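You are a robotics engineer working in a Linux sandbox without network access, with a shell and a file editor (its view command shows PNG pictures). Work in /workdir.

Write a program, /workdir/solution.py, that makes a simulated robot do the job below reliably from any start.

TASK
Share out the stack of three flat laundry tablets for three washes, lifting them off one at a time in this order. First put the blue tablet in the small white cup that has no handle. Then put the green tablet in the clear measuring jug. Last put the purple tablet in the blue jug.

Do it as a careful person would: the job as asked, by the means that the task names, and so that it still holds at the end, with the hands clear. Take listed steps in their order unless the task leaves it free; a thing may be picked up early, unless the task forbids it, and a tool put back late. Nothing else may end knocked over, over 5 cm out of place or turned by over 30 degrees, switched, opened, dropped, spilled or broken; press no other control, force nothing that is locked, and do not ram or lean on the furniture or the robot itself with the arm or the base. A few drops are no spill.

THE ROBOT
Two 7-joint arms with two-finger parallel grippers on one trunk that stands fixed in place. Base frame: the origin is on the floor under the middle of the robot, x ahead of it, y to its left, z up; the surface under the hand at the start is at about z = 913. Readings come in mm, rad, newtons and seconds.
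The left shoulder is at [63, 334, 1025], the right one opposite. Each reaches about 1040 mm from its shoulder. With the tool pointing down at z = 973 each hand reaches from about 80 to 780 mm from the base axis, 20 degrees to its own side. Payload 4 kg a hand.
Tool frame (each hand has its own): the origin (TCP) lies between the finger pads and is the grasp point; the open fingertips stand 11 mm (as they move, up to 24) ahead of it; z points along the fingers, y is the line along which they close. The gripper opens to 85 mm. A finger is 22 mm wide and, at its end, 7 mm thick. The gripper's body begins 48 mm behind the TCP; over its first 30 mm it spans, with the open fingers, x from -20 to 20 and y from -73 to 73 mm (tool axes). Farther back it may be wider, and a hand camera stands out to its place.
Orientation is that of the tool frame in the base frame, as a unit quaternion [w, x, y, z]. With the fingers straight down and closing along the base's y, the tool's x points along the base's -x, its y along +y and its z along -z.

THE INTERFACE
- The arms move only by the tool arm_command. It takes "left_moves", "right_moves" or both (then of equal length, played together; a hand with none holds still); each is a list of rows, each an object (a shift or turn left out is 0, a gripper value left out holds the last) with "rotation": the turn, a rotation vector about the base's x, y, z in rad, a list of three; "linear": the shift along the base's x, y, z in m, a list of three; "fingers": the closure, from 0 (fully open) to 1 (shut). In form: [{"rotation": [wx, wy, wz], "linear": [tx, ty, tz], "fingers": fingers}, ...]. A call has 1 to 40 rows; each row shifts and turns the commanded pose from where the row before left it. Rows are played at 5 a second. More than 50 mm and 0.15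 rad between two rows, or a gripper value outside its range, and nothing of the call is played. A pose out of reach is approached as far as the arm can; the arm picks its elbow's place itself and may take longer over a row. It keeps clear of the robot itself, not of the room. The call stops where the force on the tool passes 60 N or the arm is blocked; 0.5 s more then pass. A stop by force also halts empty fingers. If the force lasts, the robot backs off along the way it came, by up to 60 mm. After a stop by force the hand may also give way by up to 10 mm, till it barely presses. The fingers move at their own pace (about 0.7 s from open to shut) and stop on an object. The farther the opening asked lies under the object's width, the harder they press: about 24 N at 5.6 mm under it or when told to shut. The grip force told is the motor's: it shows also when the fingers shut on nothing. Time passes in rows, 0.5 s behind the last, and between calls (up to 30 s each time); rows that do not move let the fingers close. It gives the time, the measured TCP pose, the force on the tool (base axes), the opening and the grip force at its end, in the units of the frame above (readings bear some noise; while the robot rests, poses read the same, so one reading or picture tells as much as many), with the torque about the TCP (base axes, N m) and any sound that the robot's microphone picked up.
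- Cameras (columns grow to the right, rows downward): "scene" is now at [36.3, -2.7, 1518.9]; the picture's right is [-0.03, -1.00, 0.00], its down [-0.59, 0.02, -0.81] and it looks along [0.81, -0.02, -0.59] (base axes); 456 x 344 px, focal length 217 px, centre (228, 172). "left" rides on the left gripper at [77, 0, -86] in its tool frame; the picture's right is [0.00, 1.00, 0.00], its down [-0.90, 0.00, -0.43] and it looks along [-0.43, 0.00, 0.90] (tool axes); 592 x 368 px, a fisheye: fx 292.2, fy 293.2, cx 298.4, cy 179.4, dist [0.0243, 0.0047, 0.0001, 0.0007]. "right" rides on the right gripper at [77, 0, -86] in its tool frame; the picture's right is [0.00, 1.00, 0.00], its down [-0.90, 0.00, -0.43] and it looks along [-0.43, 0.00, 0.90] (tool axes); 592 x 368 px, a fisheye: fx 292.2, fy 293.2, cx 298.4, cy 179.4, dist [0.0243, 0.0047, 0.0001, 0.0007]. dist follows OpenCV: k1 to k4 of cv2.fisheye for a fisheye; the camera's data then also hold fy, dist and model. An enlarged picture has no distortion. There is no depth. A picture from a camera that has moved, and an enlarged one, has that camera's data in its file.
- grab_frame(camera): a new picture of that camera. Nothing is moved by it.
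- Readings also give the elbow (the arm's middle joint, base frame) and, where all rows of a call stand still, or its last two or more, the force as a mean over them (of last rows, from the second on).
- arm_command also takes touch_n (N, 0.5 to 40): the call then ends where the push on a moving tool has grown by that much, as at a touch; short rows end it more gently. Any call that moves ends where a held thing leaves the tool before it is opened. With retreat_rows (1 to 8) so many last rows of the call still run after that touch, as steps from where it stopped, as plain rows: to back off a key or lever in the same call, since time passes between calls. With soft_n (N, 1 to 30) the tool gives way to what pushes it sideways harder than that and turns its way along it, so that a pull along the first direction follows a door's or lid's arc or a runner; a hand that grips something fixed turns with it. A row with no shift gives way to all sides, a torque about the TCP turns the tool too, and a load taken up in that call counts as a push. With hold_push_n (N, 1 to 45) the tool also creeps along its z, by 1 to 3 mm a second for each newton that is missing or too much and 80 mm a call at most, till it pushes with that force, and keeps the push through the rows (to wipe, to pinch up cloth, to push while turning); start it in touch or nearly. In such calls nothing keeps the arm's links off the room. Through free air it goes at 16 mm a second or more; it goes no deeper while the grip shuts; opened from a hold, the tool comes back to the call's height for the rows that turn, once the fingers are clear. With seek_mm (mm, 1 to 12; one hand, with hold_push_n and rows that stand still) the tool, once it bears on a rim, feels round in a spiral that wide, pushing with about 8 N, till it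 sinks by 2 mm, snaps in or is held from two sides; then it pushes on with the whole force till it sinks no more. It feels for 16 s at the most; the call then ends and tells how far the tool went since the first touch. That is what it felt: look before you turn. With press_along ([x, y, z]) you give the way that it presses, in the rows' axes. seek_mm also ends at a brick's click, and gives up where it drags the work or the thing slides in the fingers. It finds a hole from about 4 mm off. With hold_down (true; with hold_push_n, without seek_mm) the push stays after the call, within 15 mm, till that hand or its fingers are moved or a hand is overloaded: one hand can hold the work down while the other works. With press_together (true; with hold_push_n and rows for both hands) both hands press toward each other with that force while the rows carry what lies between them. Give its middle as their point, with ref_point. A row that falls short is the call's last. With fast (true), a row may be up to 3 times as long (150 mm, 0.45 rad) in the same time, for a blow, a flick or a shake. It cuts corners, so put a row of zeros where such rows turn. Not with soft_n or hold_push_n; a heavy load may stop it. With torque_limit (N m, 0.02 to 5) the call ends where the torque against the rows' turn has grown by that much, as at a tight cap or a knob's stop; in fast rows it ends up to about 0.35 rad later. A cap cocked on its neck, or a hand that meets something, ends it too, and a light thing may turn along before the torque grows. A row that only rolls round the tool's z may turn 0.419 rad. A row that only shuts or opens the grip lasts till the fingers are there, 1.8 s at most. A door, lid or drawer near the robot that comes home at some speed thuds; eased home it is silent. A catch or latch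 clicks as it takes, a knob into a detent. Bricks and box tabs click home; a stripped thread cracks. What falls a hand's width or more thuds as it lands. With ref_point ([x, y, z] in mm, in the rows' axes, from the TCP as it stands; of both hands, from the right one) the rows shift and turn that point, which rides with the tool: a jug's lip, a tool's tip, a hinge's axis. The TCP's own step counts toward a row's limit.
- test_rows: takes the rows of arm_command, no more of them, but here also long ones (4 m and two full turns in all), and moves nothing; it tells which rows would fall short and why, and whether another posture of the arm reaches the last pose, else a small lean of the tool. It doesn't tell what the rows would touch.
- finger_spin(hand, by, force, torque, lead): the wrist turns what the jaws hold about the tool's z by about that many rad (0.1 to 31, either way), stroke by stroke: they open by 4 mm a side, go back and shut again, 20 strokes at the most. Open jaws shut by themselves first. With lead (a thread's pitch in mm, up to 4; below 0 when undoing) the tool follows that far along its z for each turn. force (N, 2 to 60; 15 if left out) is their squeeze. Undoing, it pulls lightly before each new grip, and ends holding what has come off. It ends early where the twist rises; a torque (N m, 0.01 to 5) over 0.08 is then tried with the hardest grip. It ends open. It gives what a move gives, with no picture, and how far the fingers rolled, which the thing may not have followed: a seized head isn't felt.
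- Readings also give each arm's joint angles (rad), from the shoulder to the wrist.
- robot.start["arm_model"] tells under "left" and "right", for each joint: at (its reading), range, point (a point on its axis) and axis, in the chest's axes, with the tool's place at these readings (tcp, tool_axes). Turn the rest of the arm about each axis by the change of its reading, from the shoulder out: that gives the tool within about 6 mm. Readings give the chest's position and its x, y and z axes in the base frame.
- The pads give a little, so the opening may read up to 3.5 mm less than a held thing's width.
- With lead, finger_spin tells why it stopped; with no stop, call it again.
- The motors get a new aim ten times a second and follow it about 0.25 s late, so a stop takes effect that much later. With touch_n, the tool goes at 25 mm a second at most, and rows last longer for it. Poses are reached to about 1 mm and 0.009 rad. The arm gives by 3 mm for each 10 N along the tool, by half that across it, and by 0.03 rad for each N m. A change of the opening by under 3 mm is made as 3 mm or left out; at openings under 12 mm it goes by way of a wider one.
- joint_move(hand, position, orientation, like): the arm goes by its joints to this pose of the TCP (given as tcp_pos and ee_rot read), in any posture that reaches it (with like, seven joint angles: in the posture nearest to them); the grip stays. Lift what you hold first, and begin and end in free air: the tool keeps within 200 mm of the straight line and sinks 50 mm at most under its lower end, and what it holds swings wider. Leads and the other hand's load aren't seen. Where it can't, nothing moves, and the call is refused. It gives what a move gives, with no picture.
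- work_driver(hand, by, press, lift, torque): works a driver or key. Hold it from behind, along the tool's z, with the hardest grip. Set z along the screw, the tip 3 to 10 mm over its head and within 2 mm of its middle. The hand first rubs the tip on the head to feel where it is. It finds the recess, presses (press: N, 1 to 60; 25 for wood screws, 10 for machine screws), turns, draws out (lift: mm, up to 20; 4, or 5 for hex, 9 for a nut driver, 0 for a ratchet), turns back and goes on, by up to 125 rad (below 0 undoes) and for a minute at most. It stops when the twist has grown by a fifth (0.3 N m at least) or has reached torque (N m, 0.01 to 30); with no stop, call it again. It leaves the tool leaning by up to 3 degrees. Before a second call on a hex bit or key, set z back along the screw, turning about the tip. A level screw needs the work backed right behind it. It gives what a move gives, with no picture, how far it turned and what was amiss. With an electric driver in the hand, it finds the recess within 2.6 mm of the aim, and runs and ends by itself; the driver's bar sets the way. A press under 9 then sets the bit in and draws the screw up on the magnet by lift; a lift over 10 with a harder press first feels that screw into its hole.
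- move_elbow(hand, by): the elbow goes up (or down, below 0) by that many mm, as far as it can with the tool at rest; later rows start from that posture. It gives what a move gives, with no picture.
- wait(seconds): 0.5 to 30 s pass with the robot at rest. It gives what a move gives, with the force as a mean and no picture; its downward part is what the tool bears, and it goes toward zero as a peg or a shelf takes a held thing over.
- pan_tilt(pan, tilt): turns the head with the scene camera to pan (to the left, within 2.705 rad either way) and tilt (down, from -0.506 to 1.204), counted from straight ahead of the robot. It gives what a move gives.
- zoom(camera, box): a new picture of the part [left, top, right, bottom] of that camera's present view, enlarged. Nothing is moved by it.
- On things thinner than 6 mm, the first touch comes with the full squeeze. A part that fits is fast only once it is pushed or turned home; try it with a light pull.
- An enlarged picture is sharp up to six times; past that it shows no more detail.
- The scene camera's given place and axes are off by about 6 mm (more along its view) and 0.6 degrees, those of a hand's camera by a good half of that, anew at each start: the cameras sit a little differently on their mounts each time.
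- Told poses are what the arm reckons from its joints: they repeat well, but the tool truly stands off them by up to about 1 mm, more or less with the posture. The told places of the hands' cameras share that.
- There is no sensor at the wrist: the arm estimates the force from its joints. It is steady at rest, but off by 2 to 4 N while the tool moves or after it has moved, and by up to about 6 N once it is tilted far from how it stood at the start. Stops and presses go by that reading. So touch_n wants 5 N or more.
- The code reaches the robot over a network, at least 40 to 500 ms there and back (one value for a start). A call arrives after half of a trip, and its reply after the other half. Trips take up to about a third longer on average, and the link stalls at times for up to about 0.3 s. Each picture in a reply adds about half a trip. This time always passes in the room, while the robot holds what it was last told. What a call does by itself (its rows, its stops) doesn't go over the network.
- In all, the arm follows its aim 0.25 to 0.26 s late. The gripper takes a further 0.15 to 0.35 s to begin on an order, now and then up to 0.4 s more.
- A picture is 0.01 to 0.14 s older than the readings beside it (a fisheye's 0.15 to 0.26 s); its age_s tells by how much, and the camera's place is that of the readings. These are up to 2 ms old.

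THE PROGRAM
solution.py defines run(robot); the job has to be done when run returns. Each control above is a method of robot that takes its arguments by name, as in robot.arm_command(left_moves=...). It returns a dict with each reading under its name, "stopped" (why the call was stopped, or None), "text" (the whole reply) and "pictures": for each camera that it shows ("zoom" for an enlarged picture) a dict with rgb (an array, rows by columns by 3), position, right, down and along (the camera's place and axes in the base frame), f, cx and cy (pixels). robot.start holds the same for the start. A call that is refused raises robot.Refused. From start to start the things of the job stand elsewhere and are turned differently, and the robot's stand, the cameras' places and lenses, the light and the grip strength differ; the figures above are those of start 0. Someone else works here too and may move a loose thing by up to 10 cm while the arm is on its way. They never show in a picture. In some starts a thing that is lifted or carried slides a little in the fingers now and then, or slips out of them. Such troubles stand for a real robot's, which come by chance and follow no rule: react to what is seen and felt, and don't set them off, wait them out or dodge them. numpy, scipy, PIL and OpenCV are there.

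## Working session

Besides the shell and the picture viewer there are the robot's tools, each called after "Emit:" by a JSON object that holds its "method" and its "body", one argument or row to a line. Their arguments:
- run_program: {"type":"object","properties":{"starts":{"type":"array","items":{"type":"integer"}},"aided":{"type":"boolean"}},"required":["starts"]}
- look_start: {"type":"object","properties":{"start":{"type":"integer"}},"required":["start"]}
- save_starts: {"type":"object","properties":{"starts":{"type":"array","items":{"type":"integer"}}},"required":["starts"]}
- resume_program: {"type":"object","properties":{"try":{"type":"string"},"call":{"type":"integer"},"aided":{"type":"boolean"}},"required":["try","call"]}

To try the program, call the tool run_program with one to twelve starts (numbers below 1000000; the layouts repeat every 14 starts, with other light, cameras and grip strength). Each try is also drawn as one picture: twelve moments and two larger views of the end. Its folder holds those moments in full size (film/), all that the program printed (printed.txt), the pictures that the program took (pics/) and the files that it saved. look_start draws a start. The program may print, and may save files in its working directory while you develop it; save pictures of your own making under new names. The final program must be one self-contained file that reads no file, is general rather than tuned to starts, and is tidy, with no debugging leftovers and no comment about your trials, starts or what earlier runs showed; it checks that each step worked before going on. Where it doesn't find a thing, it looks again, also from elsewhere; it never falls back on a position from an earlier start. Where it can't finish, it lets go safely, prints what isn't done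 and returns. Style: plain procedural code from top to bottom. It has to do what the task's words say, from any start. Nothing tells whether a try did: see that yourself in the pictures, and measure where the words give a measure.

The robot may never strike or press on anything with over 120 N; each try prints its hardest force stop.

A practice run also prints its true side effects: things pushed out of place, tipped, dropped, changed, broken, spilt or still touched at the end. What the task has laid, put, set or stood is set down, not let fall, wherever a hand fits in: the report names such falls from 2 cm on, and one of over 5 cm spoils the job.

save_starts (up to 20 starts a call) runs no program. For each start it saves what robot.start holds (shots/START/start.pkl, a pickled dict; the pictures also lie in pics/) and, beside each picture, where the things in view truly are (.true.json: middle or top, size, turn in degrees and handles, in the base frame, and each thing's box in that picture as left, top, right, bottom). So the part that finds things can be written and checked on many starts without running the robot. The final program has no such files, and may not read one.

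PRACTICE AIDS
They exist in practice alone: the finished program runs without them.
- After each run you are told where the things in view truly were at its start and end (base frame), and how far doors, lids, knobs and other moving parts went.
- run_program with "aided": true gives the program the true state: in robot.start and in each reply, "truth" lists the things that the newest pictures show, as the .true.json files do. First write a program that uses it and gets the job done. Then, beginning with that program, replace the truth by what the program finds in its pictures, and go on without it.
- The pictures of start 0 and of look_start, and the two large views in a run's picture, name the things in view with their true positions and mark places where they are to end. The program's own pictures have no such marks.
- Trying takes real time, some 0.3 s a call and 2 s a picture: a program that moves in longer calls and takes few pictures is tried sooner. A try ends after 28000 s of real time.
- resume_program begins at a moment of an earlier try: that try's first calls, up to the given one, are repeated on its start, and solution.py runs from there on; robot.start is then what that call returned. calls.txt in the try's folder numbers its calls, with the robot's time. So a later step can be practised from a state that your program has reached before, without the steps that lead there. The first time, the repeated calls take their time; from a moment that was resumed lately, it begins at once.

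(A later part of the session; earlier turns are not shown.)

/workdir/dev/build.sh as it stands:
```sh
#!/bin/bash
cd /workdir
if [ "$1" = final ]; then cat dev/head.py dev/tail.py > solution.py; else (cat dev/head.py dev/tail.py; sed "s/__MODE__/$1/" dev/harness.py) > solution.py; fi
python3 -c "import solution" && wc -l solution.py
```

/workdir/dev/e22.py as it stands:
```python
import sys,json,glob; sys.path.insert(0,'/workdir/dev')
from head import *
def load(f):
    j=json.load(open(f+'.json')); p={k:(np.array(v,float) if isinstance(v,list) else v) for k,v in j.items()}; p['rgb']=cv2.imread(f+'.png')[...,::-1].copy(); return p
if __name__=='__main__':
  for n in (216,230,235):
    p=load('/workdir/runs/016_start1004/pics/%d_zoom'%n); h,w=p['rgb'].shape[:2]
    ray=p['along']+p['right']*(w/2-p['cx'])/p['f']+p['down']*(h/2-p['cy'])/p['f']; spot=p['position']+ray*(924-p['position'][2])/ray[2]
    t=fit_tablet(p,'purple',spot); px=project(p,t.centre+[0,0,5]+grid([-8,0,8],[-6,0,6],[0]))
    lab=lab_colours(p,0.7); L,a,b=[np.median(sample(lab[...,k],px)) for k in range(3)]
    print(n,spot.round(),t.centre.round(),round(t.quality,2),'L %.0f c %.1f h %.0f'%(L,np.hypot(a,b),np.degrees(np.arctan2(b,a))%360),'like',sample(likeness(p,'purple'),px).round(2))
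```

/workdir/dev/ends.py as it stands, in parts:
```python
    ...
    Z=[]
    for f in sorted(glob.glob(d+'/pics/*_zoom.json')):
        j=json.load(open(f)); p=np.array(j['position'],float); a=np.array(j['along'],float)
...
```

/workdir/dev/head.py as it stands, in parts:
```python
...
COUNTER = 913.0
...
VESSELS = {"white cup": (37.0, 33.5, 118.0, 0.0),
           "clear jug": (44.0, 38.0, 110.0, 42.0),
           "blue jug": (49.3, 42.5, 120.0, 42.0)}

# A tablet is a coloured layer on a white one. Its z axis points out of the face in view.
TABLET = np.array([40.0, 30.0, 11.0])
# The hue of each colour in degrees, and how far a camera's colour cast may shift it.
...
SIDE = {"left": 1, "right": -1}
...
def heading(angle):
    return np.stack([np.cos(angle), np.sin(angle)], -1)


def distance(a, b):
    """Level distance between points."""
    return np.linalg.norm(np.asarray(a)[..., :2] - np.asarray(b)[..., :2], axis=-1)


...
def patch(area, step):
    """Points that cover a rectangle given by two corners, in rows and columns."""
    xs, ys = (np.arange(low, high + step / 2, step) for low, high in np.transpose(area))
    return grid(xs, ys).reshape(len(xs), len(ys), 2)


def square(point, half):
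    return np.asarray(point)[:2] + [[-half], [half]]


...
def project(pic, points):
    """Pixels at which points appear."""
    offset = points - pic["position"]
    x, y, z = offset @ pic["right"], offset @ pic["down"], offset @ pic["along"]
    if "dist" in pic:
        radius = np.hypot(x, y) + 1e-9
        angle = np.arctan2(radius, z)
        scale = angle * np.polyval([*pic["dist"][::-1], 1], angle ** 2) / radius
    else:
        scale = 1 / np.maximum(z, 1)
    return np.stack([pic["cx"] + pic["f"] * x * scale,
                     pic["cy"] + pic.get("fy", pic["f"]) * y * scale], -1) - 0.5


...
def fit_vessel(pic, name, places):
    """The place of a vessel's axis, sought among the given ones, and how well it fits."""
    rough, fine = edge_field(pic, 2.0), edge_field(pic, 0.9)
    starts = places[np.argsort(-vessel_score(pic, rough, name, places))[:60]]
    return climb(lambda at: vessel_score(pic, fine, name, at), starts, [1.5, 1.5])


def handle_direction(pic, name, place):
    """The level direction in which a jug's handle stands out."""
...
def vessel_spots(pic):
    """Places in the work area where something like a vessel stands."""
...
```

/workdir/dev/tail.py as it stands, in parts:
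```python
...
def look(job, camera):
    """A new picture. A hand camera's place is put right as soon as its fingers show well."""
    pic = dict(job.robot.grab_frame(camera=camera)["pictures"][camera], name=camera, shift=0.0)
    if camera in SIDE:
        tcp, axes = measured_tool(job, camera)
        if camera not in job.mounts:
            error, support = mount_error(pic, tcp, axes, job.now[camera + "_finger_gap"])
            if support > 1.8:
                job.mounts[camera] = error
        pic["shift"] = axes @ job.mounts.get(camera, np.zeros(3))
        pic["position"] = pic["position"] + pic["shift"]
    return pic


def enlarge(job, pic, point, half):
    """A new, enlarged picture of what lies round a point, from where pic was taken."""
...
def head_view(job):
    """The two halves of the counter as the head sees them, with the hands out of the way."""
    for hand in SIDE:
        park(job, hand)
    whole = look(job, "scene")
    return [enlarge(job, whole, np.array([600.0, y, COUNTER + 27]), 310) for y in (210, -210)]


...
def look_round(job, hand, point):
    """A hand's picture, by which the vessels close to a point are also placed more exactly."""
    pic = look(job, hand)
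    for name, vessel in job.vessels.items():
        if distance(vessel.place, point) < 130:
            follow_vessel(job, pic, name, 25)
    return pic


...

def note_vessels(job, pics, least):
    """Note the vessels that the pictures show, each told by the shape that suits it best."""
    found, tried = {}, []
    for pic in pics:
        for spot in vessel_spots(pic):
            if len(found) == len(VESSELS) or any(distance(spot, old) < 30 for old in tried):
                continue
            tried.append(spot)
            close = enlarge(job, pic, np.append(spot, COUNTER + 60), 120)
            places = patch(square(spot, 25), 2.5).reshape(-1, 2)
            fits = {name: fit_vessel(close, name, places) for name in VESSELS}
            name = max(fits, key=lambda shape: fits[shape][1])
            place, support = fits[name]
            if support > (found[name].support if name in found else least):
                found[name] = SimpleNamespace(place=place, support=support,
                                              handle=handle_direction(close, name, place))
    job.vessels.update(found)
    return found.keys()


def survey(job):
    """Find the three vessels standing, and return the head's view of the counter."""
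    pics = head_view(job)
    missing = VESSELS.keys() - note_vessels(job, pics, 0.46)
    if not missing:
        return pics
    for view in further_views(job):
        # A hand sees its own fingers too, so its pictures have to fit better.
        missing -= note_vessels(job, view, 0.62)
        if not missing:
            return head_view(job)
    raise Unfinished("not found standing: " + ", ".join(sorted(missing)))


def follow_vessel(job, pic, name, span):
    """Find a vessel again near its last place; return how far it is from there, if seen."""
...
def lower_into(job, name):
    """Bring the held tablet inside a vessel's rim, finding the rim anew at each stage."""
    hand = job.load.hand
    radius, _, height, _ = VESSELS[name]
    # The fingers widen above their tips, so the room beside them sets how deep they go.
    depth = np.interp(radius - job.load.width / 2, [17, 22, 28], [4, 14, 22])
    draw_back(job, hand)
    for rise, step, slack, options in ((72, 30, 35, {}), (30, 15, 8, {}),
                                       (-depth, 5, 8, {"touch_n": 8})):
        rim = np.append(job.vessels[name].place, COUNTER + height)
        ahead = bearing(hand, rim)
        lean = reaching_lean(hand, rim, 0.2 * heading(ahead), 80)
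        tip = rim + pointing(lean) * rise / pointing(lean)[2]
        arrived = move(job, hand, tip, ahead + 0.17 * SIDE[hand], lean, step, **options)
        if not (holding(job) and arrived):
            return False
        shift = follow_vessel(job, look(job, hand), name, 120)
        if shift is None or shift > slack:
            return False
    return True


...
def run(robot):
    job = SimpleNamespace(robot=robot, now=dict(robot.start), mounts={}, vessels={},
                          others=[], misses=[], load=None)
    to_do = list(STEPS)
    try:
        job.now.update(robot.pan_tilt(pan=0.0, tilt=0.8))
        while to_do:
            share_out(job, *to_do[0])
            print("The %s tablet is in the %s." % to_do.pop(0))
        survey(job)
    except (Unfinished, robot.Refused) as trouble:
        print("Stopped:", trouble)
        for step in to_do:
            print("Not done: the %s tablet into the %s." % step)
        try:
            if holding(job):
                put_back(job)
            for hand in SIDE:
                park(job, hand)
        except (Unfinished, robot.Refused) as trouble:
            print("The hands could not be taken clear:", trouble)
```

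```bash
cd /workdir && python3 - <<'E'
import sys; sys.path.insert(0,'dev')
from e22 import *
import cv2
ims=[]
for n in ('005_scene','006_zoom','007_zoom','008_zoom','009_zoom','010_zoom'):
    p=load('runs/021_start3006/pics/'+n); im=p['rgb'][...,::-1].copy()
    for nm,c in (('clear jug',(684,-266)),('blue jug',(447,-333)),('white cup',(710,168))):
        r,f,h,_=VESSELS[nm]; a=np.linspace(0,2*np.pi,60)
        for rr,z in ((r,h),(f,0)):
            for q in project(p,np.c_[np.array(c)+rr*heading(a),np.full(60,913.+z)]):
                cv2.circle(im,tuple(int(round(v)) for v in q),0,(0,0,255),1)
    ims.append(im); print(im.shape)
ims=[cv2.resize(i,(456,344)) for i in ims]
cv2.imwrite('view/a.png',np.vstack([np.hstack(ims[:3]),np.hstack(ims[3:])]))
E
```

```text
(344, 456, 3)
(344, 456, 3)
(344, 456, 3)
(344, 456, 3)
(344, 456, 3)
(344, 456, 3)
```

View /workdir/view/a.png

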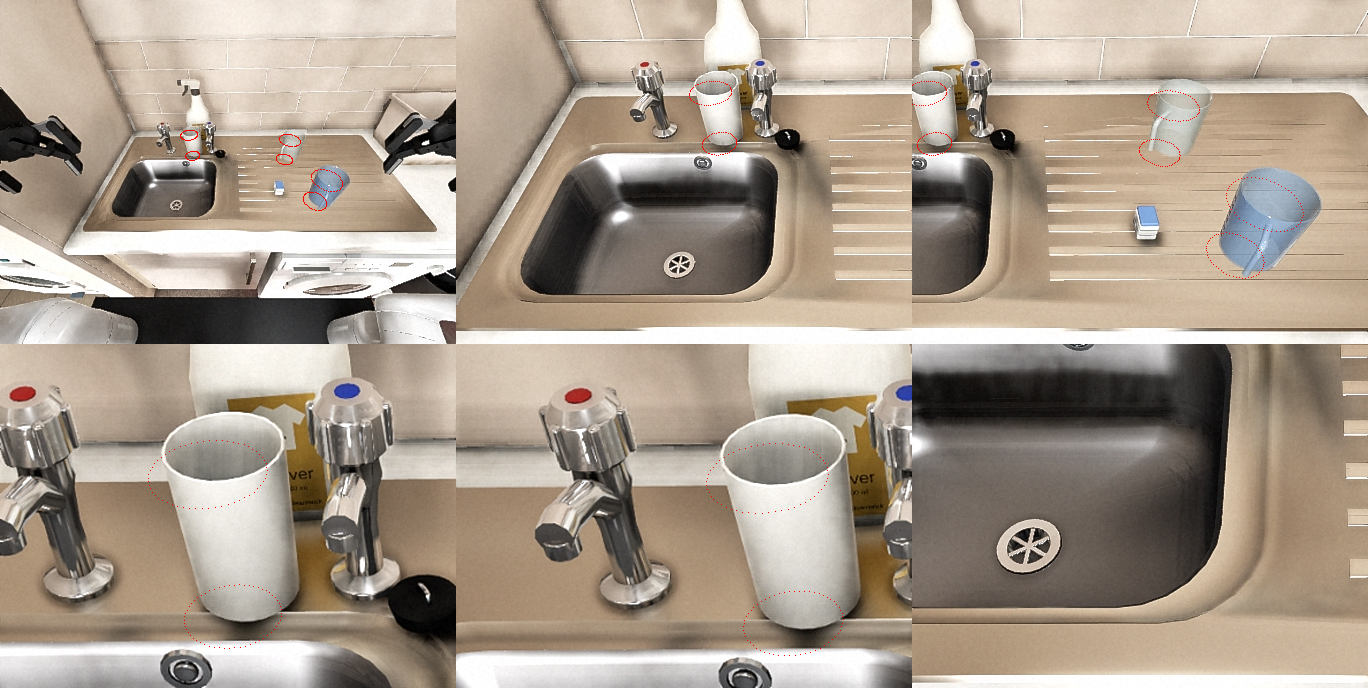

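```bash
cd /workdir && cat > dev/e31.py <<'E'
import sys,json,glob; sys.path.insert(0,'/workdir/dev')
from e22 import *
from head import *
from multiprocessing import Pool
def one(d):
    fs=sorted(glob.glob(d+'/pics/*.json'))
    i=[k for k,f in enumerate(fs) if f.endswith('scene.json')][1]
    whole=load(fs[i][:-5]); zs=[]
    for f in fs[i+3:]:
        if not f.endswith('zoom.json'): break
        zs.append(load(f[:-5]))
    out={}
    for z in zs:
        h,w=z['rgb'].shape[:2]
        ray=z['along']+z['right']*(w/2-z['cx'])/z['f']+z['down']*(h/2-z['cy'])/z['f']
        spot=(z['position']+ray*(973-z['position'][2])/ray[2])[:2]
        pl=patch(square(spot,25),2.5).reshape(-1,2)
        fits={n:fit_vessel(z,n,pl) for n in VESSELS}; n=max(fits,key=lambda s:fits[s][1])
        if fits[n][1]<0.46 or (n in out and out[n][0]>fits[n][1]): continue
        rows=[]
        for e in (-40,-30,-20,-10,0,10,20,30,40):
            q=dict(z,position=z['position']+e*whole['along'])
            s=(q['position']+ray*(973-q['position'][2])/ray[2])[:2]
            pl=patch(square(s,25),2.5).reshape(-1,2)
            rows.append([fit_vessel(q,m,pl)[1] for m in VESSELS])
        out[n]=(fits[n][1],rows)
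    return d,out
if __name__=='__main__':
    ds=sorted(sum((glob.glob('/workdir/runs/%s*'%a) for a in ('016','017','019','020','021','022')),[]))
    import pickle; pickle.dump(Pool(4).map(one,ds),open('/tmp/e31.pkl','wb'))
E
nproc; time OMP_NUM_THREADS=1 python3 dev/e31.py && python3 - <<'E'
import pickle,numpy as np
R=pickle.load(open('/tmp/e31.pkl','rb')); names=['white cup','clear jug','blue jug']; E=np.arange(-40,41,10)
best=[]
for d,o in R:
    if len(o)<3: print(d,list(o)); continue
    S=sum(np.array(o[n][1])[:,k] for k,n in enumerate(names)); best.append(E[S.argmax()])
print(best)
for k,n in enumerate(names):
    A=np.array([o[n][1] for d,o in R if n in o])
    print(n,'misnamed',(A.argmax(2)!=k).sum(0),'misnamed&>.46',((A.argmax(2)!=k)&(A.max(2)>.46)).sum(0),'low',(A[:,:,k]<.46).sum(0),'med',np.median(A[:,:,k],0).round(2))
E
```

```text
2
[np.int64(-10), np.int64(10), np.int64(-10), np.int64(10), np.int64(0), np.int64(0), np.int64(10), np.int64(-10), np.int64(0), np.int64(10), np.int64(10), np.int64(10), np.int64(0), np.int64(0), np.int64(0), np.int64(-10), np.int64(20), np.int64(-10), np.int64(10), np.int64(-10), np.int64(0), np.int64(20), np.int64(10), np.int64(10), np.int64(10), np.int64(-20), np.int64(0), np.int64(0), np.int64(-10), np.int64(10), np.int64(-10), np.int64(0), np.int64(10), np.int64(20), np.int64(40), np.int64(-20), np.int64(20), np.int64(20), np.int64(10), np.int64(-10), np.int64(10), np.int64(10)]
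white cup misnamed [3 0 0 0 0 0 0 0 0] misnamed&>.46 [3 0 0 0 0 0 0 0 0] low [0 0 0 0 0 0 0 1 5] med [0.67 0.74 0.8  0.86 0.87 0.87 0.84 0.75 0.6 ]
clear jug misnamed [ 7  1  1  0  0  1  2 10 28] misnamed&>.46 [ 5  1  1  0  0  1  2  9 20] low [10  7  4  1  0  0  1 10 26] med [0.52 0.55 0.67 0.75 0.77 0.77 0.68 0.55 0.4 ]
blue jug misnamed [ 0  0  0  0  0  0  2 13 32] misnamed&>.46 [ 0  0  0  0  0  0  2 13 32] low [ 2  0  0  0  0  0  0  1 15] med [0.61 0.69 0.85 0.9  0.91 0.9  0.83 0.62 0.49]
real	1m30.110s
user	2m36.364s
sys	0m17.087s
```

```bash
cd /workdir && cp solution.py dev/solution_v5_13of14.py && cp dev/tail.py dev/tail_v5.py && python3 - <<'E'
s=open('dev/tail.py').read()
def rep(a,b):
    global s
    assert s.count(a)==1,a
    s=s.replace(a,b)
rep('''    """A new picture. A hand camera's place is put right as soon as its fingers show well."""
    pic = dict(job.robot.grab_frame(camera=camera)["pictures"][camera], name=camera, shift=0.0)
    if camera in SIDE:
''','''    """A new picture, with its camera's place put right as far as the error is known."""
    pic = job.robot.grab_frame(camera=camera)["pictures"][camera]
    shift = job.head_error
    if camera in SIDE:
''')
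rep('''        pic["shift"] = axes @ job.mounts.get(camera, np.zeros(3))
        pic["position"] = pic["position"] + pic["shift"]
    return pic
''','''        shift = axes @ job.mounts.get(camera, np.zeros(3))
    return dict(pic, name=camera, shift=shift, position=pic["position"] + shift)
''')
rep("follow_vessel(job, pic, name, 25)","follow_vessel(job, pic, name, 45)")
rep("((72, 30, 35, {})","((72, 30, 70, {})")
a=s.index("def note_vessels"); b=s.index("def survey")
s=s[:a]+'''def vessel_close_ups(job, pics):
    """Each thing that may be a vessel, enlarged, with the places where it may stand."""
    tried = []
    for pic in pics:
        for spot in vessel_spots(pic):
            if all(distance(spot, old) > 30 for old in tried):
                tried.append(spot)
                yield (enlarge(job, pic, np.append(spot, COUNTER + 60), 120),
                       patch(square(spot, 25), 2.5).reshape(-1, 2))


def head_error(job):
    """How far the head camera sits off along its view, told by the sizes of the vessels."""
    pics = head_view(job)
    close_ups = list(vessel_close_ups(job, pics))

    def support(error):
        fits = [[fit_vessel(dict(close, position=close["position"] + error), name, places)[1]
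                 for name in VESSELS] for close, places in close_ups]
        return np.max(fits + [[0.46] * len(VESSELS)], 0).sum() - np.linalg.norm(error) / 400

    return max(np.outer(np.arange(-36, 37, 12), pics[0]["whole"]["along"]), key=support)


def note_vessels(job, pics, least):
    """Note the vessels that the pictures show, each told by the shape that suits it best."""
    found = {}
    for close, places in vessel_close_ups(job, pics):
        fits = {name: fit_vessel(close, name, places) for name in VESSELS}
        name = max(fits, key=lambda shape: fits[shape][1])
        place, support = fits[name]
        if support > (found[name].support if name in found else least):
            found[name] = SimpleNamespace(place=place, support=support,
                                          handle=handle_direction(close, name, place))
        if len(found) == len(VESSELS):
            break
    job.vessels.update(found)
    return found.keys()


'''+s[b:]
rep('''now=dict(robot.start), mounts={}, vessels={},
                          others=[], misses=[], load=None)''','''now=dict(robot.start), mounts={}, head_error=np.zeros(3),
                          vessels={}, others=[], misses=[], load=None)''')
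rep('''tilt=0.8))
''','''tilt=0.8))
        job.head_error = head_error(job)
''')
open('dev/tail.py','w').write(s)
E
dev/build.sh final
cat > dev/e32.py <<'E'
# joint estimate of the head error on stored close-ups, with added error
import sys,json,glob; sys.path.insert(0,'/workdir/dev')
from e22 import *
from head import *
from multiprocessing import Pool
ES=np.arange(-72,73,12)
def one(d):
    fs=sorted(glob.glob(d+'/pics/*.json'))
    i=[k for k,f in enumerate(fs) if f.endswith('scene.json')][1]
    whole=load(fs[i][:-5]); zs=[]
    for f in fs[i+3:]:
        if not f.endswith('zoom.json'): break
        zs.append(load(f[:-5]))
    out=[]
    for z in zs:
        h,w=z['rgb'].shape[:2]
        ray=z['along']+z['right']*(w/2-z['cx'])/z['f']+z['down']*(h/2-z['cy'])/z['f']
        rows=[]
        for e in ES:
            q=dict(z,position=z['position']+e*whole['along'])
            s=(q['position']+ray*(973-q['position'][2])/ray[2])[:2]
            pl=patch(square(s,25),2.5).reshape(-1,2)
            rows.append([np.r_[fit_vessel(q,m,pl)[0],fit_vessel(q,m,pl)[1]] if 0 else np.hstack(fit_vessel(q,m,pl)) for m in VESSELS])
        out.append(rows)
    return d,np.array(out)
if __name__=='__main__':
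    ds=sorted(sum((glob.glob('/workdir/runs/%s*'%a) for a in ('016','017','019','020','021','022')),[]))
    import pickle; pickle.dump(Pool(2).map(one,ds),open('/tmp/e32.pkl','wb'))
E
time OMP_NUM_THREADS=1 python3 dev/e32.py && python3 - <<'E'
import pickle,numpy as np
R=pickle.load(open('/tmp/e32.pkl','rb')); ES=np.arange(-72,73,12)
def naming(F):
    found={}
    for k,f in enumerate(F):
        n=f[:,2].argmax()
        if f[n,2]>(found[n][1] if n in found else .46): found[n]=(f[n,:2],f[n,2])
        if len(found)==3: break
    return found
bad=0;tot=0
for d,A in R:
    S=np.maximum(A[...,2].max(0),.46).sum(1); k0=S.argmax(); ref=naming(A[:,k0])
    line=[]
    for k in range(3,10):
        if abs(ES[k]-ES[k0])>48: continue
        ks=np.arange(k-3,k+4); kk=ks[(S[ks]-abs(ES[ks]-ES[k])/400).argmax()]
        got=naming(A[:,kk]); tot+=1
        if set(got)!=set(ref) or any(np.linalg.norm(got[n][0]-ref[n][0])>30 for n in ref): bad+=1; line.append((ES[k],ES[kk]))
    if line or d.endswith('3006'): print(d[-8:],ES[k0],S.round(2),{n:(v[0].round(),round(v[1],2)) for n,v in ref.items()},line)
print(bad,tot)
E
```

```text
870 solution.py
tart3006 36 [1.74 1.85 1.91 1.83 1.64 1.63 1.86 2.05 2.27 2.43 2.3  1.78 1.54] {np.int64(0): (array([728., 153.]), np.float64(0.82)), np.int64(2): (array([ 467., -342.]), np.float64(0.91)), np.int64(1): (array([ 706., -280.]), np.float64(0.7))} []
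0 289
real	4m28.703s
user	7m1.943s
sys	0m47.131s
```

```bash
cd /workdir && python3 - <<'E'
def edit(path,pairs):
    s=open(path).read()
    for a,b in pairs:
        assert s.count(a)==1,a
        s=s.replace(a,b)
    open(path,'w').write(s)
edit('dev/head.py',[('''           "blue jug": (49.3, 42.5, 120.0, 42.0)}
''','''           "blue jug": (49.3, 42.5, 120.0, 42.0)}
# The support that marks a shape as a vessel. A hand needs more, as it sees its fingers too.
HEAD_SUPPORT, HAND_SUPPORT = 0.46, 0.62
''')])
edit('dev/tail.py',[("np.max(fits + [[0.46] * len(VESSELS)], 0).sum()","np.max(fits + [[HEAD_SUPPORT] * len(VESSELS)], 0).sum()"),
("note_vessels(job, pics, 0.46)","note_vessels(job, pics, HEAD_SUPPORT)"),
('''        # A hand sees its own fingers too, so its pictures have to fit better.
        missing -= note_vessels(job, view, 0.62)''','''        missing -= note_vessels(job, view, HAND_SUPPORT)''')])
E
dev/build.sh final; awk 'length>100' solution.py; python3 -m pyflakes solution.py 2>&1 | head; diff dev/solution_v5_13of14.py solution.py | head -150
```

```text
871 solution.py
python3.13: No module named pyflakes
26a27,28
> # The support that marks a shape as a vessel. A hand needs more, as it sees its fingers too.
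> HEAD_SUPPORT, HAND_SUPPORT = 0.46, 0.62
478,479c480,482
<     """A new picture. A hand camera's place is put right as soon as its fingers show well."""
<     pic = dict(job.robot.grab_frame(camera=camera)["pictures"][camera], name=camera, shift=0.0)
---
>     """A new picture, with its camera's place put right as far as the error is known."""
>     pic = job.robot.grab_frame(camera=camera)["pictures"][camera]
>     shift = job.head_error
486,488c489,490
<         pic["shift"] = axes @ job.mounts.get(camera, np.zeros(3))
<         pic["position"] = pic["position"] + pic["shift"]
<     return pic
---
>         shift = axes @ job.mounts.get(camera, np.zeros(3))
>     return dict(pic, name=camera, shift=shift, position=pic["position"] + shift)
532c534
<             follow_vessel(job, pic, name, 25)
---
>             follow_vessel(job, pic, name, 45)
543,545c545,547
< def note_vessels(job, pics, least):
<     """Note the vessels that the pictures show, each told by the shape that suits it best."""
<     found, tried = {}, []
---
> def vessel_close_ups(job, pics):
>     """Each thing that may be a vessel, enlarged, with the places where it may stand."""
>     tried = []
548,558c550,580
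<             if len(found) == len(VESSELS) or any(distance(spot, old) < 30 for old in tried):
<                 continue
<             tried.append(spot)
<             close = enlarge(job, pic, np.append(spot, COUNTER + 60), 120)
<             places = patch(square(spot, 25), 2.5).reshape(-1, 2)
<             fits = {name: fit_vessel(close, name, places) for name in VESSELS}
<             name = max(fits, key=lambda shape: fits[shape][1])
<             place, support = fits[name]
<             if support > (found[name].support if name in found else least):
<                 found[name] = SimpleNamespace(place=place, support=support,
<                                               handle=handle_direction(close, name, place))
---
>             if all(distance(spot, old) > 30 for old in tried):
>                 tried.append(spot)
>                 yield (enlarge(job, pic, np.append(spot, COUNTER + 60), 120),
>                        patch(square(spot, 25), 2.5).reshape(-1, 2))
> 
> 
> def head_error(job):
>     """How far the head camera sits off along its view, told by the sizes of the vessels."""
>     pics = head_view(job)
>     close_ups = list(vessel_close_ups(job, pics))
> 
>     def support(error):
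>         fits = [[fit_vessel(dict(close, position=close["position"] + error), name, places)[1]
>                  for name in VESSELS] for close, places in close_ups]
>         return np.max(fits + [[HEAD_SUPPORT] * len(VESSELS)], 0).sum() - np.linalg.norm(error) / 400
> 
>     return max(np.outer(np.arange(-36, 37, 12), pics[0]["whole"]["along"]), key=support)
> 
> 
> def note_vessels(job, pics, least):
>     """Note the vessels that the pictures show, each told by the shape that suits it best."""
>     found = {}
>     for close, places in vessel_close_ups(job, pics):
>         fits = {name: fit_vessel(close, name, places) for name in VESSELS}
>         name = max(fits, key=lambda shape: fits[shape][1])
>         place, support = fits[name]
>         if support > (found[name].support if name in found else least):
>             found[name] = SimpleNamespace(place=place, support=support,
>                                           handle=handle_direction(close, name, place))
>         if len(found) == len(VESSELS):
>             break
566c588
<     missing = VESSELS.keys() - note_vessels(job, pics, 0.46)
---
>     missing = VESSELS.keys() - note_vessels(job, pics, HEAD_SUPPORT)
570,571c592
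<         # A hand sees its own fingers too, so its pictures have to fit better.
<         missing -= note_vessels(job, view, 0.62)
---
>         missing -= note_vessels(job, view, HAND_SUPPORT)
766c787
<     for rise, step, slack, options in ((72, 30, 35, {}), (30, 15, 8, {}),
---
>     for rise, step, slack, options in ((72, 30, 70, {}), (30, 15, 8, {}),
830,831c851,852
<     job = SimpleNamespace(robot=robot, now=dict(robot.start), mounts={}, vessels={},
<                           others=[], misses=[], load=None)
---
>     job = SimpleNamespace(robot=robot, now=dict(robot.start), mounts={}, head_error=np.zeros(3),
>                           vessels={}, others=[], misses=[], load=None)
834a856
>         job.head_error = head_error(job)
```

Emit:
{"method": "run_program", "body": {
  "starts": [3006,4000,4001,4002,4003,4004,4005,4006]
}}

```text
start 3006: the program ran to its end; ended at 161 s after 140 calls; force stops 0; side effects: none; picture: runs/024_start3006/film.png
truly, at the start (base frame, mm): laundry tablet middle [480.0, -180.0, 940.0], turned 180.0 degrees; dosing cup middle [710.0, 168.0, 972.0], turned 55.0 degrees; laundry tablet middle [480.0, -180.0, 929.0], turned 180.0 degrees; measuring jug middle [670.0, -252.0, 968.0], turned 134.0 degrees; laundry tablet middle [480.0, -180.0, 918.0], turned 180.0 degrees; catch jug middle [429.0, -322.0, 973.0], turned 150.0 degrees; cold tap handle middle [724.0, 90.0, 1038.0], turned to 0.0 degrees (shut 0.0, open 180.0); sink plug middle [688.0, 48.0, 925.0], turned -150.0 degrees
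truly, at the end (base frame, mm): laundry tablet middle [708.0, 168.0, 922.0], turned 175.0 degrees; dosing cup middle [711.0, 168.0, 972.0], turned 55.0 degrees; laundry tablet middle [695.0, -266.0, 922.0], turned 172.0 degrees; measuring jug middle [670.0, -252.0, 968.0], turned 134.0 degrees; laundry tablet middle [455.0, -339.0, 932.0], turned 87.0 degrees; catch jug middle [429.0, -322.0, 973.0], turned 150.0 degrees
truly, parts that move: cold tap handle turns from 0 (shut) to 180 (open) degrees: 0 at the start, 0 to 0 on the way, 0 at the end; detergent drawer slides from 0 (shut) to 150 (open) mm: 0 at the start, 0 to 0 on the way, 0 at the end; stain remover trigger turns from 0 (shut) to 24 (open) degrees: -0 at the start, -0 to -0 on the way, -0 at the end; hot tap handle turns from 0 (shut) to 180 (open) degrees: 0 at the start, 0 to 0 on the way, 0 at the end
The blue tablet is in the white cup.
The green tablet is in the clear jug.
The purple tablet is in the blue jug.

start 4000: the program ran to its end; ended at 181 s after 135 calls; force stops 0; side effects: none; picture: runs/024_start4000/film.png
truly, at the start (base frame, mm): laundry tablet middle [480.0, -180.0, 940.0], turned 180.0 degrees; dosing cup middle [710.0, 168.0, 972.0], turned 55.0 degrees; laundry tablet middle [480.0, -180.0, 929.0], turned 180.0 degrees; measuring jug middle [670.0, -252.0, 968.0], turned 134.0 degrees; laundry tablet middle [480.0, -180.0, 918.0], turned 180.0 degrees; catch jug middle [429.0, -322.0, 973.0], turned 150.0 degrees; cold tap handle middle [724.0, 90.0, 1038.0], turned to 0.0 degrees (shut 0.0, open 180.0); sink plug middle [688.0, 48.0, 925.0], turned -150.0 degrees
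truly, at the end (base frame, mm): laundry tablet middle [715.0, 165.0, 922.0], turned 151.0 degrees; dosing cup middle [710.0, 168.0, 972.0], turned 55.0 degrees; laundry tablet middle [692.0, -263.0, 922.0], turned -177.0 degrees; measuring jug middle [670.0, -252.0, 968.0], turned 134.0 degrees; laundry tablet middle [456.0, -330.0, 922.0], turned 168.0 degrees; catch jug middle [429.0, -322.0, 973.0], turned 150.0 degrees
truly, parts that move: cold tap handle turns from 0 (shut) to 180 (open) degrees: 0 at the start, 0 to 0 on the way, 0 at the end; detergent drawer slides from 0 (shut) to 150 (open) mm: 0 at the start, 0 to 0 on the way, 0 at the end; washer spin speed button slides from 0 (shut) to 3 (open) mm: -0 at the start, -0 to -0 on the way, -0 at the end; washer extra rinse button slides from 0 (shut) to 3 (open) mm: -0 at the start, -0 to -0 on the way, -0 at the end; stain remover trigger turns from 0 (shut) to 24 (open) degrees: -0 at the start, -0 to -0 on the way, -0 at the end; hot tap handle turns from 0 (shut) to 180 (open) degrees: 0 at the start, 0 to 0 on the way, 0 at the end; washer start button slides from 0 (shut) to 3 (open) mm: -0 at the start, -0 to -0 on the way, -0 at the end
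The blue tablet is in the white cup.
The green tablet is in the clear jug.
The purple tablet is in the blue jug.

start 4001: the program ran to its end; ended at 173 s after 148 calls; force stops 0; side effects: none; picture: runs/024_start4001/film.png
truly, at the start (base frame, mm): laundry tablet middle [480.0, 20.0, 940.0], turned 180.0 degrees; dosing cup middle [780.0, 166.0, 972.0], turned -1.0 degrees; laundry tablet middle [480.0, 20.0, 929.0], turned 180.0 degrees; measuring jug middle [651.0, 130.0, 968.0], turned -171.0 degrees; laundry tablet middle [480.0, 20.0, 918.0], turned 180.0 degrees; catch jug middle [766.0, -176.0, 973.0], turned 9.0 degrees; cold tap handle middle [724.0, 290.0, 1038.0], turned to 0.0 degrees (shut 0.0, open 180.0)
truly, at the end (base frame, mm): laundry tablet middle [785.0, 167.0, 922.0], turned -113.0 degrees; dosing cup middle [782.0, 167.0, 972.0], turned 3.0 degrees; laundry tablet middle [671.0, 133.0, 922.0], turned 175.0 degrees; measuring jug middle [651.0, 130.0, 968.0], turned -171.0 degrees; laundry tablet middle [762.0, -173.0, 922.0], turned -161.0 degrees; catch jug middle [766.0, -176.0, 973.0], turned 9.0 degrees
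truly, parts that move: cold tap handle turns from 0 (shut) to 180 (open) degrees: 0 at the start, 0 to 0 on the way, 0 at the end; detergent drawer slides from 0 (shut) to 150 (open) mm: 0 at the start, 0 to 0 on the way, 0 at the end; stain remover trigger turns from 0 (shut) to 24 (open) degrees: -0 at the start, -0 to -0 on the way, -0 at the end; hot tap handle turns from 0 (shut) to 180 (open) degrees: 0 at the start, 0 to 0 on the way, 0 at the end
The blue tablet is in the white cup.
The green tablet is in the clear jug.
The purple tablet is in the blue jug.

start 4002: the program ran to its end; ended at 173 s after 145 calls; force stops 0; side effects: none; picture: runs/024_start4002/film.png
truly, at the start (base frame, mm): laundry tablet middle [480.0, -30.0, 940.0], turned 180.0 degrees; dosing cup middle [703.0, 300.0, 972.0], turned -170.0 degrees; laundry tablet middle [480.0, -30.0, 929.0], turned 180.0 degrees; measuring jug middle [768.0, -19.0, 968.0], turned -39.0 degrees; laundry tablet middle [480.0, -30.0, 918.0], turned 180.0 degrees; catch jug middle [488.0, -389.0, 973.0], turned 156.0 degrees; cold tap handle middle [724.0, 240.0, 1038.0], turned to 0.0 degrees (shut 0.0, open 180.0)
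truly, at the end (base frame, mm): laundry tablet middle [707.0, 300.0, 923.0], turned -164.0 degrees; dosing cup middle [703.0, 300.0, 972.0], turned -170.0 degrees; laundry tablet middle [759.0, -10.0, 922.0], turned -136.0 degrees; measuring jug middle [770.0, -17.0, 968.0], turned -40.0 degrees; laundry tablet middle [520.0, -392.0, 932.0], turned -114.0 degrees; catch jug middle [488.0, -389.0, 973.0], turned 156.0 degrees
truly, parts that move: cold tap handle turns from 0 (shut) to 180 (open) degrees: 0 at the start, 0 to 0 on the way, -0 at the end; detergent drawer slides from 0 (shut) to 150 (open) mm: 0 at the start, 0 to 0 on the way, 0 at the end; washer spin speed button slides from 0 (shut) to 3 (open) mm: -0 at the start, -0 to -0 on the way, -0 at the end; washer extra rinse button slides from 0 (shut) to 3 (open) mm: -0 at the start, -0 to -0 on the way, -0 at the end; stain remover trigger turns from 0 (shut) to 24 (open) degrees: -0 at the start, -0 to -0 on the way, -0 at the end; hot tap handle turns from 0 (shut) to 180 (open) degrees: 0 at the start, 0 to 0 on the way, 0 at the end; washer start button slides from 0 (shut) to 3 (open) mm: -0 at the start, -0 to -0 on the way, -0 at the end; washer programme dial turns from 0 (shut) to 300 (open) degrees: 0 at the start, 0 to 0 on the way, 0 at the end
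The blue tablet is in the white cup.
The green tablet is in the clear jug.
The purple tablet is in the blue jug.

start 4003: the program ran to its end; ended at 143 s after 123 calls; force stops 0; side effects: none; picture: runs/024_start4003/film.png
truly, at the start (base frame, mm): laundry tablet middle [530.0, 20.0, 940.0], turned 180.0 degrees; dosing cup middle [648.0, 149.0, 972.0], turned 72.0 degrees; laundry tablet middle [530.0, 20.0, 929.0], turned 180.0 degrees; measuring jug middle [826.0, 93.0, 968.0], turned -111.0 degrees; laundry tablet middle [530.0, 20.0, 918.0], turned 180.0 degrees; catch jug middle [674.0, -166.0, 973.0], turned -138.0 degrees
truly, at the end (base frame, mm): dosing cup middle [649.0, 149.0, 972.0], turned 72.0 degrees; laundry tablet middle [840.0, 117.0, 922.0], turned 168.0 degrees; measuring jug middle [827.0, 92.0, 968.0], turned -111.0 degrees; laundry tablet middle [694.0, -149.0, 922.0], turned -169.0 degrees; catch jug middle [674.0, -166.0, 973.0], turned -138.0 degrees
truly, parts that move: cold tap handle turns from 0 (shut) to 180 (open) degrees: 0 at the start, 0 to 0 on the way, 0 at the end; detergent drawer slides from 0 (shut) to 150 (open) mm: 0 at the start, 0 to 0 on the way, 0 at the end; washer spin speed button slides from 0 (shut) to 3 (open) mm: -0 at the start, -0 to -0 on the way, -0 at the end; washer extra rinse button slides from 0 (shut) to 3 (open) mm: -0 at the start, -0 to -0 on the way, -0 at the end; stain remover trigger turns from 0 (shut) to 24 (open) degrees: -0 at the start, -0 to -0 on the way, -0 at the end; hot tap handle turns from 0 (shut) to 180 (open) degrees: 0 at the start, 0 to 0 on the way, 0 at the end
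The blue tablet is in the white cup.
The green tablet is in the clear jug.
The purple tablet is in the blue jug.

start 4004: the program ran to its end; ended at 154 s after 119 calls; force stops 0; side effects: none; picture: runs/024_start4004/film.png
truly, at the start (base frame, mm): laundry tablet middle [530.0, 20.0, 940.0], turned 180.0 degrees; dosing cup middle [850.0, 248.0, 972.0], turned 180.0 degrees; laundry tablet middle [530.0, 20.0, 929.0], turned 180.0 degrees; measuring jug middle [771.0, 10.0, 968.0], turned -154.0 degrees; laundry tablet middle [530.0, 20.0, 918.0], turned 180.0 degrees; catch jug middle [789.0, -205.0, 973.0], turned -36.0 degrees
truly, at the end (base frame, mm): laundry tablet middle [842.0, 259.0, 932.0], turned -153.0 degrees; dosing cup middle [847.0, 250.0, 972.0], turned -172.0 degrees; laundry tablet middle [802.0, 19.0, 922.0], turned -90.0 degrees; measuring jug middle [771.0, 10.0, 968.0], turned -154.0 degrees; laundry tablet middle [786.0, -195.0, 922.0], turned 120.0 degrees; catch jug middle [789.0, -205.0, 973.0], turned -36.0 degrees
truly, parts that move: cold tap handle turns from 0 (shut) to 180 (open) degrees: 0 at the start, 0 to 0 on the way, 0 at the end; detergent drawer slides from 0 (shut) to 150 (open) mm: 0 at the start, 0 to 0 on the way, 0 at the end; washer spin speed button slides from 0 (shut) to 3 (open) mm: -0 at the start, -0 to -0 on the way, -0 at the end; washer extra rinse button slides from 0 (shut) to 3 (open) mm: -0 at the start, -0 to -0 on the way, -0 at the end; stain remover trigger turns from 0 (shut) to 24 (open) degrees: -0 at the start, -0 to -0 on the way, -0 at the end; hot tap handle turns from 0 (shut) to 180 (open) degrees: 0 at the start, 0 to 0 on the way, 0 at the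 end
The blue tablet is in the white cup.
The green tablet is in the clear jug.
The purple tablet is in the blue jug.

start 4005: the program ran to its end; ended at 159 s after 135 calls; force stops 0; side effects: none; picture: runs/024_start4005/film.png
truly, at the start (base frame, mm): laundry tablet middle [480.0, 20.0, 940.0], turned 180.0 degrees; dosing cup middle [576.0, 209.0, 972.0], turned -77.0 degrees; laundry tablet middle [480.0, 20.0, 929.0], turned 180.0 degrees; measuring jug middle [707.0, 79.0, 968.0], turned 90.0 degrees; laundry tablet middle [480.0, 20.0, 918.0], turned 180.0 degrees; catch jug middle [686.0, -308.0, 973.0], turned -65.0 degrees; cold tap handle middle [724.0, 290.0, 1038.0], turned to 0.0 degrees (shut 0.0, open 180.0)
truly, at the end (base frame, mm): laundry tablet middle [584.0, 208.0, 932.0], turned 122.0 degrees; dosing cup middle [577.0, 209.0, 972.0], turned -79.0 degrees; laundry tablet middle [718.0, 67.0, 922.0], turned -145.0 degrees; measuring jug middle [708.0, 79.0, 968.0], turned 90.0 degrees; laundry tablet middle [674.0, -286.0, 922.0], turned -116.0 degrees; catch jug middle [686.0, -308.0, 973.0], turned -65.0 degrees
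truly, parts that move: cold tap handle turns from 0 (shut) to 180 (open) degrees: 0 at the start, 0 to 0 on the way, 0 at the end; detergent drawer slides from 0 (shut) to 150 (open) mm: 0 at the start, 0 to 0 on the way, 0 at the end; washer spin speed button slides from 0 (shut) to 3 (open) mm: -0 at the start, -0 to -0 on the way, -0 at the end; washer extra rinse button slides from 0 (shut) to 3 (open) mm: -0 at the start, -0 to -0 on the way, -0 at the end; stain remover trigger turns from 0 (shut) to 24 (open) degrees: -0 at the start, -0 to -0 on the way, -0 at the end; hot tap handle turns from 0 (shut) to 180 (open) degrees: 0 at the start, 0 to 0 on the way, 0 at the end
The blue tablet is in the white cup.
The green tablet is in the clear jug.
The purple tablet is in the blue jug.

start 4006: the program ran to its end; ended at 238 s after 203 calls; force stops 0; side effects: none; picture: runs/024_start4006/film.png
truly, at the start (base frame, mm): laundry tablet middle [480.0, 20.0, 940.0], turned 180.0 degrees; dosing cup middle [779.0, 35.0, 972.0], turned 80.0 degrees; laundry tablet middle [480.0, 20.0, 929.0], turned 180.0 degrees; measuring jug middle [552.0, 156.0, 968.0], turned 175.0 degrees; laundry tablet middle [480.0, 20.0, 918.0], turned 180.0 degrees; catch jug middle [568.0, -319.0, 973.0], turned 39.0 degrees; cold tap handle middle [724.0, 290.0, 1038.0], turned to 0.0 degrees (shut 0.0, open 180.0)
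truly, at the end (base frame, mm): dosing cup middle [780.0, 35.0, 972.0], turned 79.0 degrees; laundry tablet middle [579.0, 154.0, 922.0], turned -30.0 degrees; measuring jug middle [549.0, 157.0, 968.0], turned 176.0 degrees; laundry tablet middle [546.0, -334.0, 922.0], turned -81.0 degrees; catch jug middle [574.0, -319.0, 973.0], turned 39.0 degrees
truly, parts that move: cold tap handle turns from 0 (shut) to 180 (open) degrees: 0 at the start, 0 to 0 on the way, 0 at the end; detergent drawer slides from 0 (shut) to 150 (open) mm: 0 at the start, 0 to 0 on the way, 0 at the end; stain remover trigger turns from 0 (shut) to 24 (open) degrees: -0 at the start, -0 to -0 on the way, -0 at the end; hot tap handle turns from 0 (shut) to 180 (open) degrees: 0 at the start, 0 to 0 on the way, 0 at the end
The blue tablet is in the white cup.
The tablet has slipped out of the fingers.
The green tablet is in the clear jug.
The purple tablet is in the blue jug.
```

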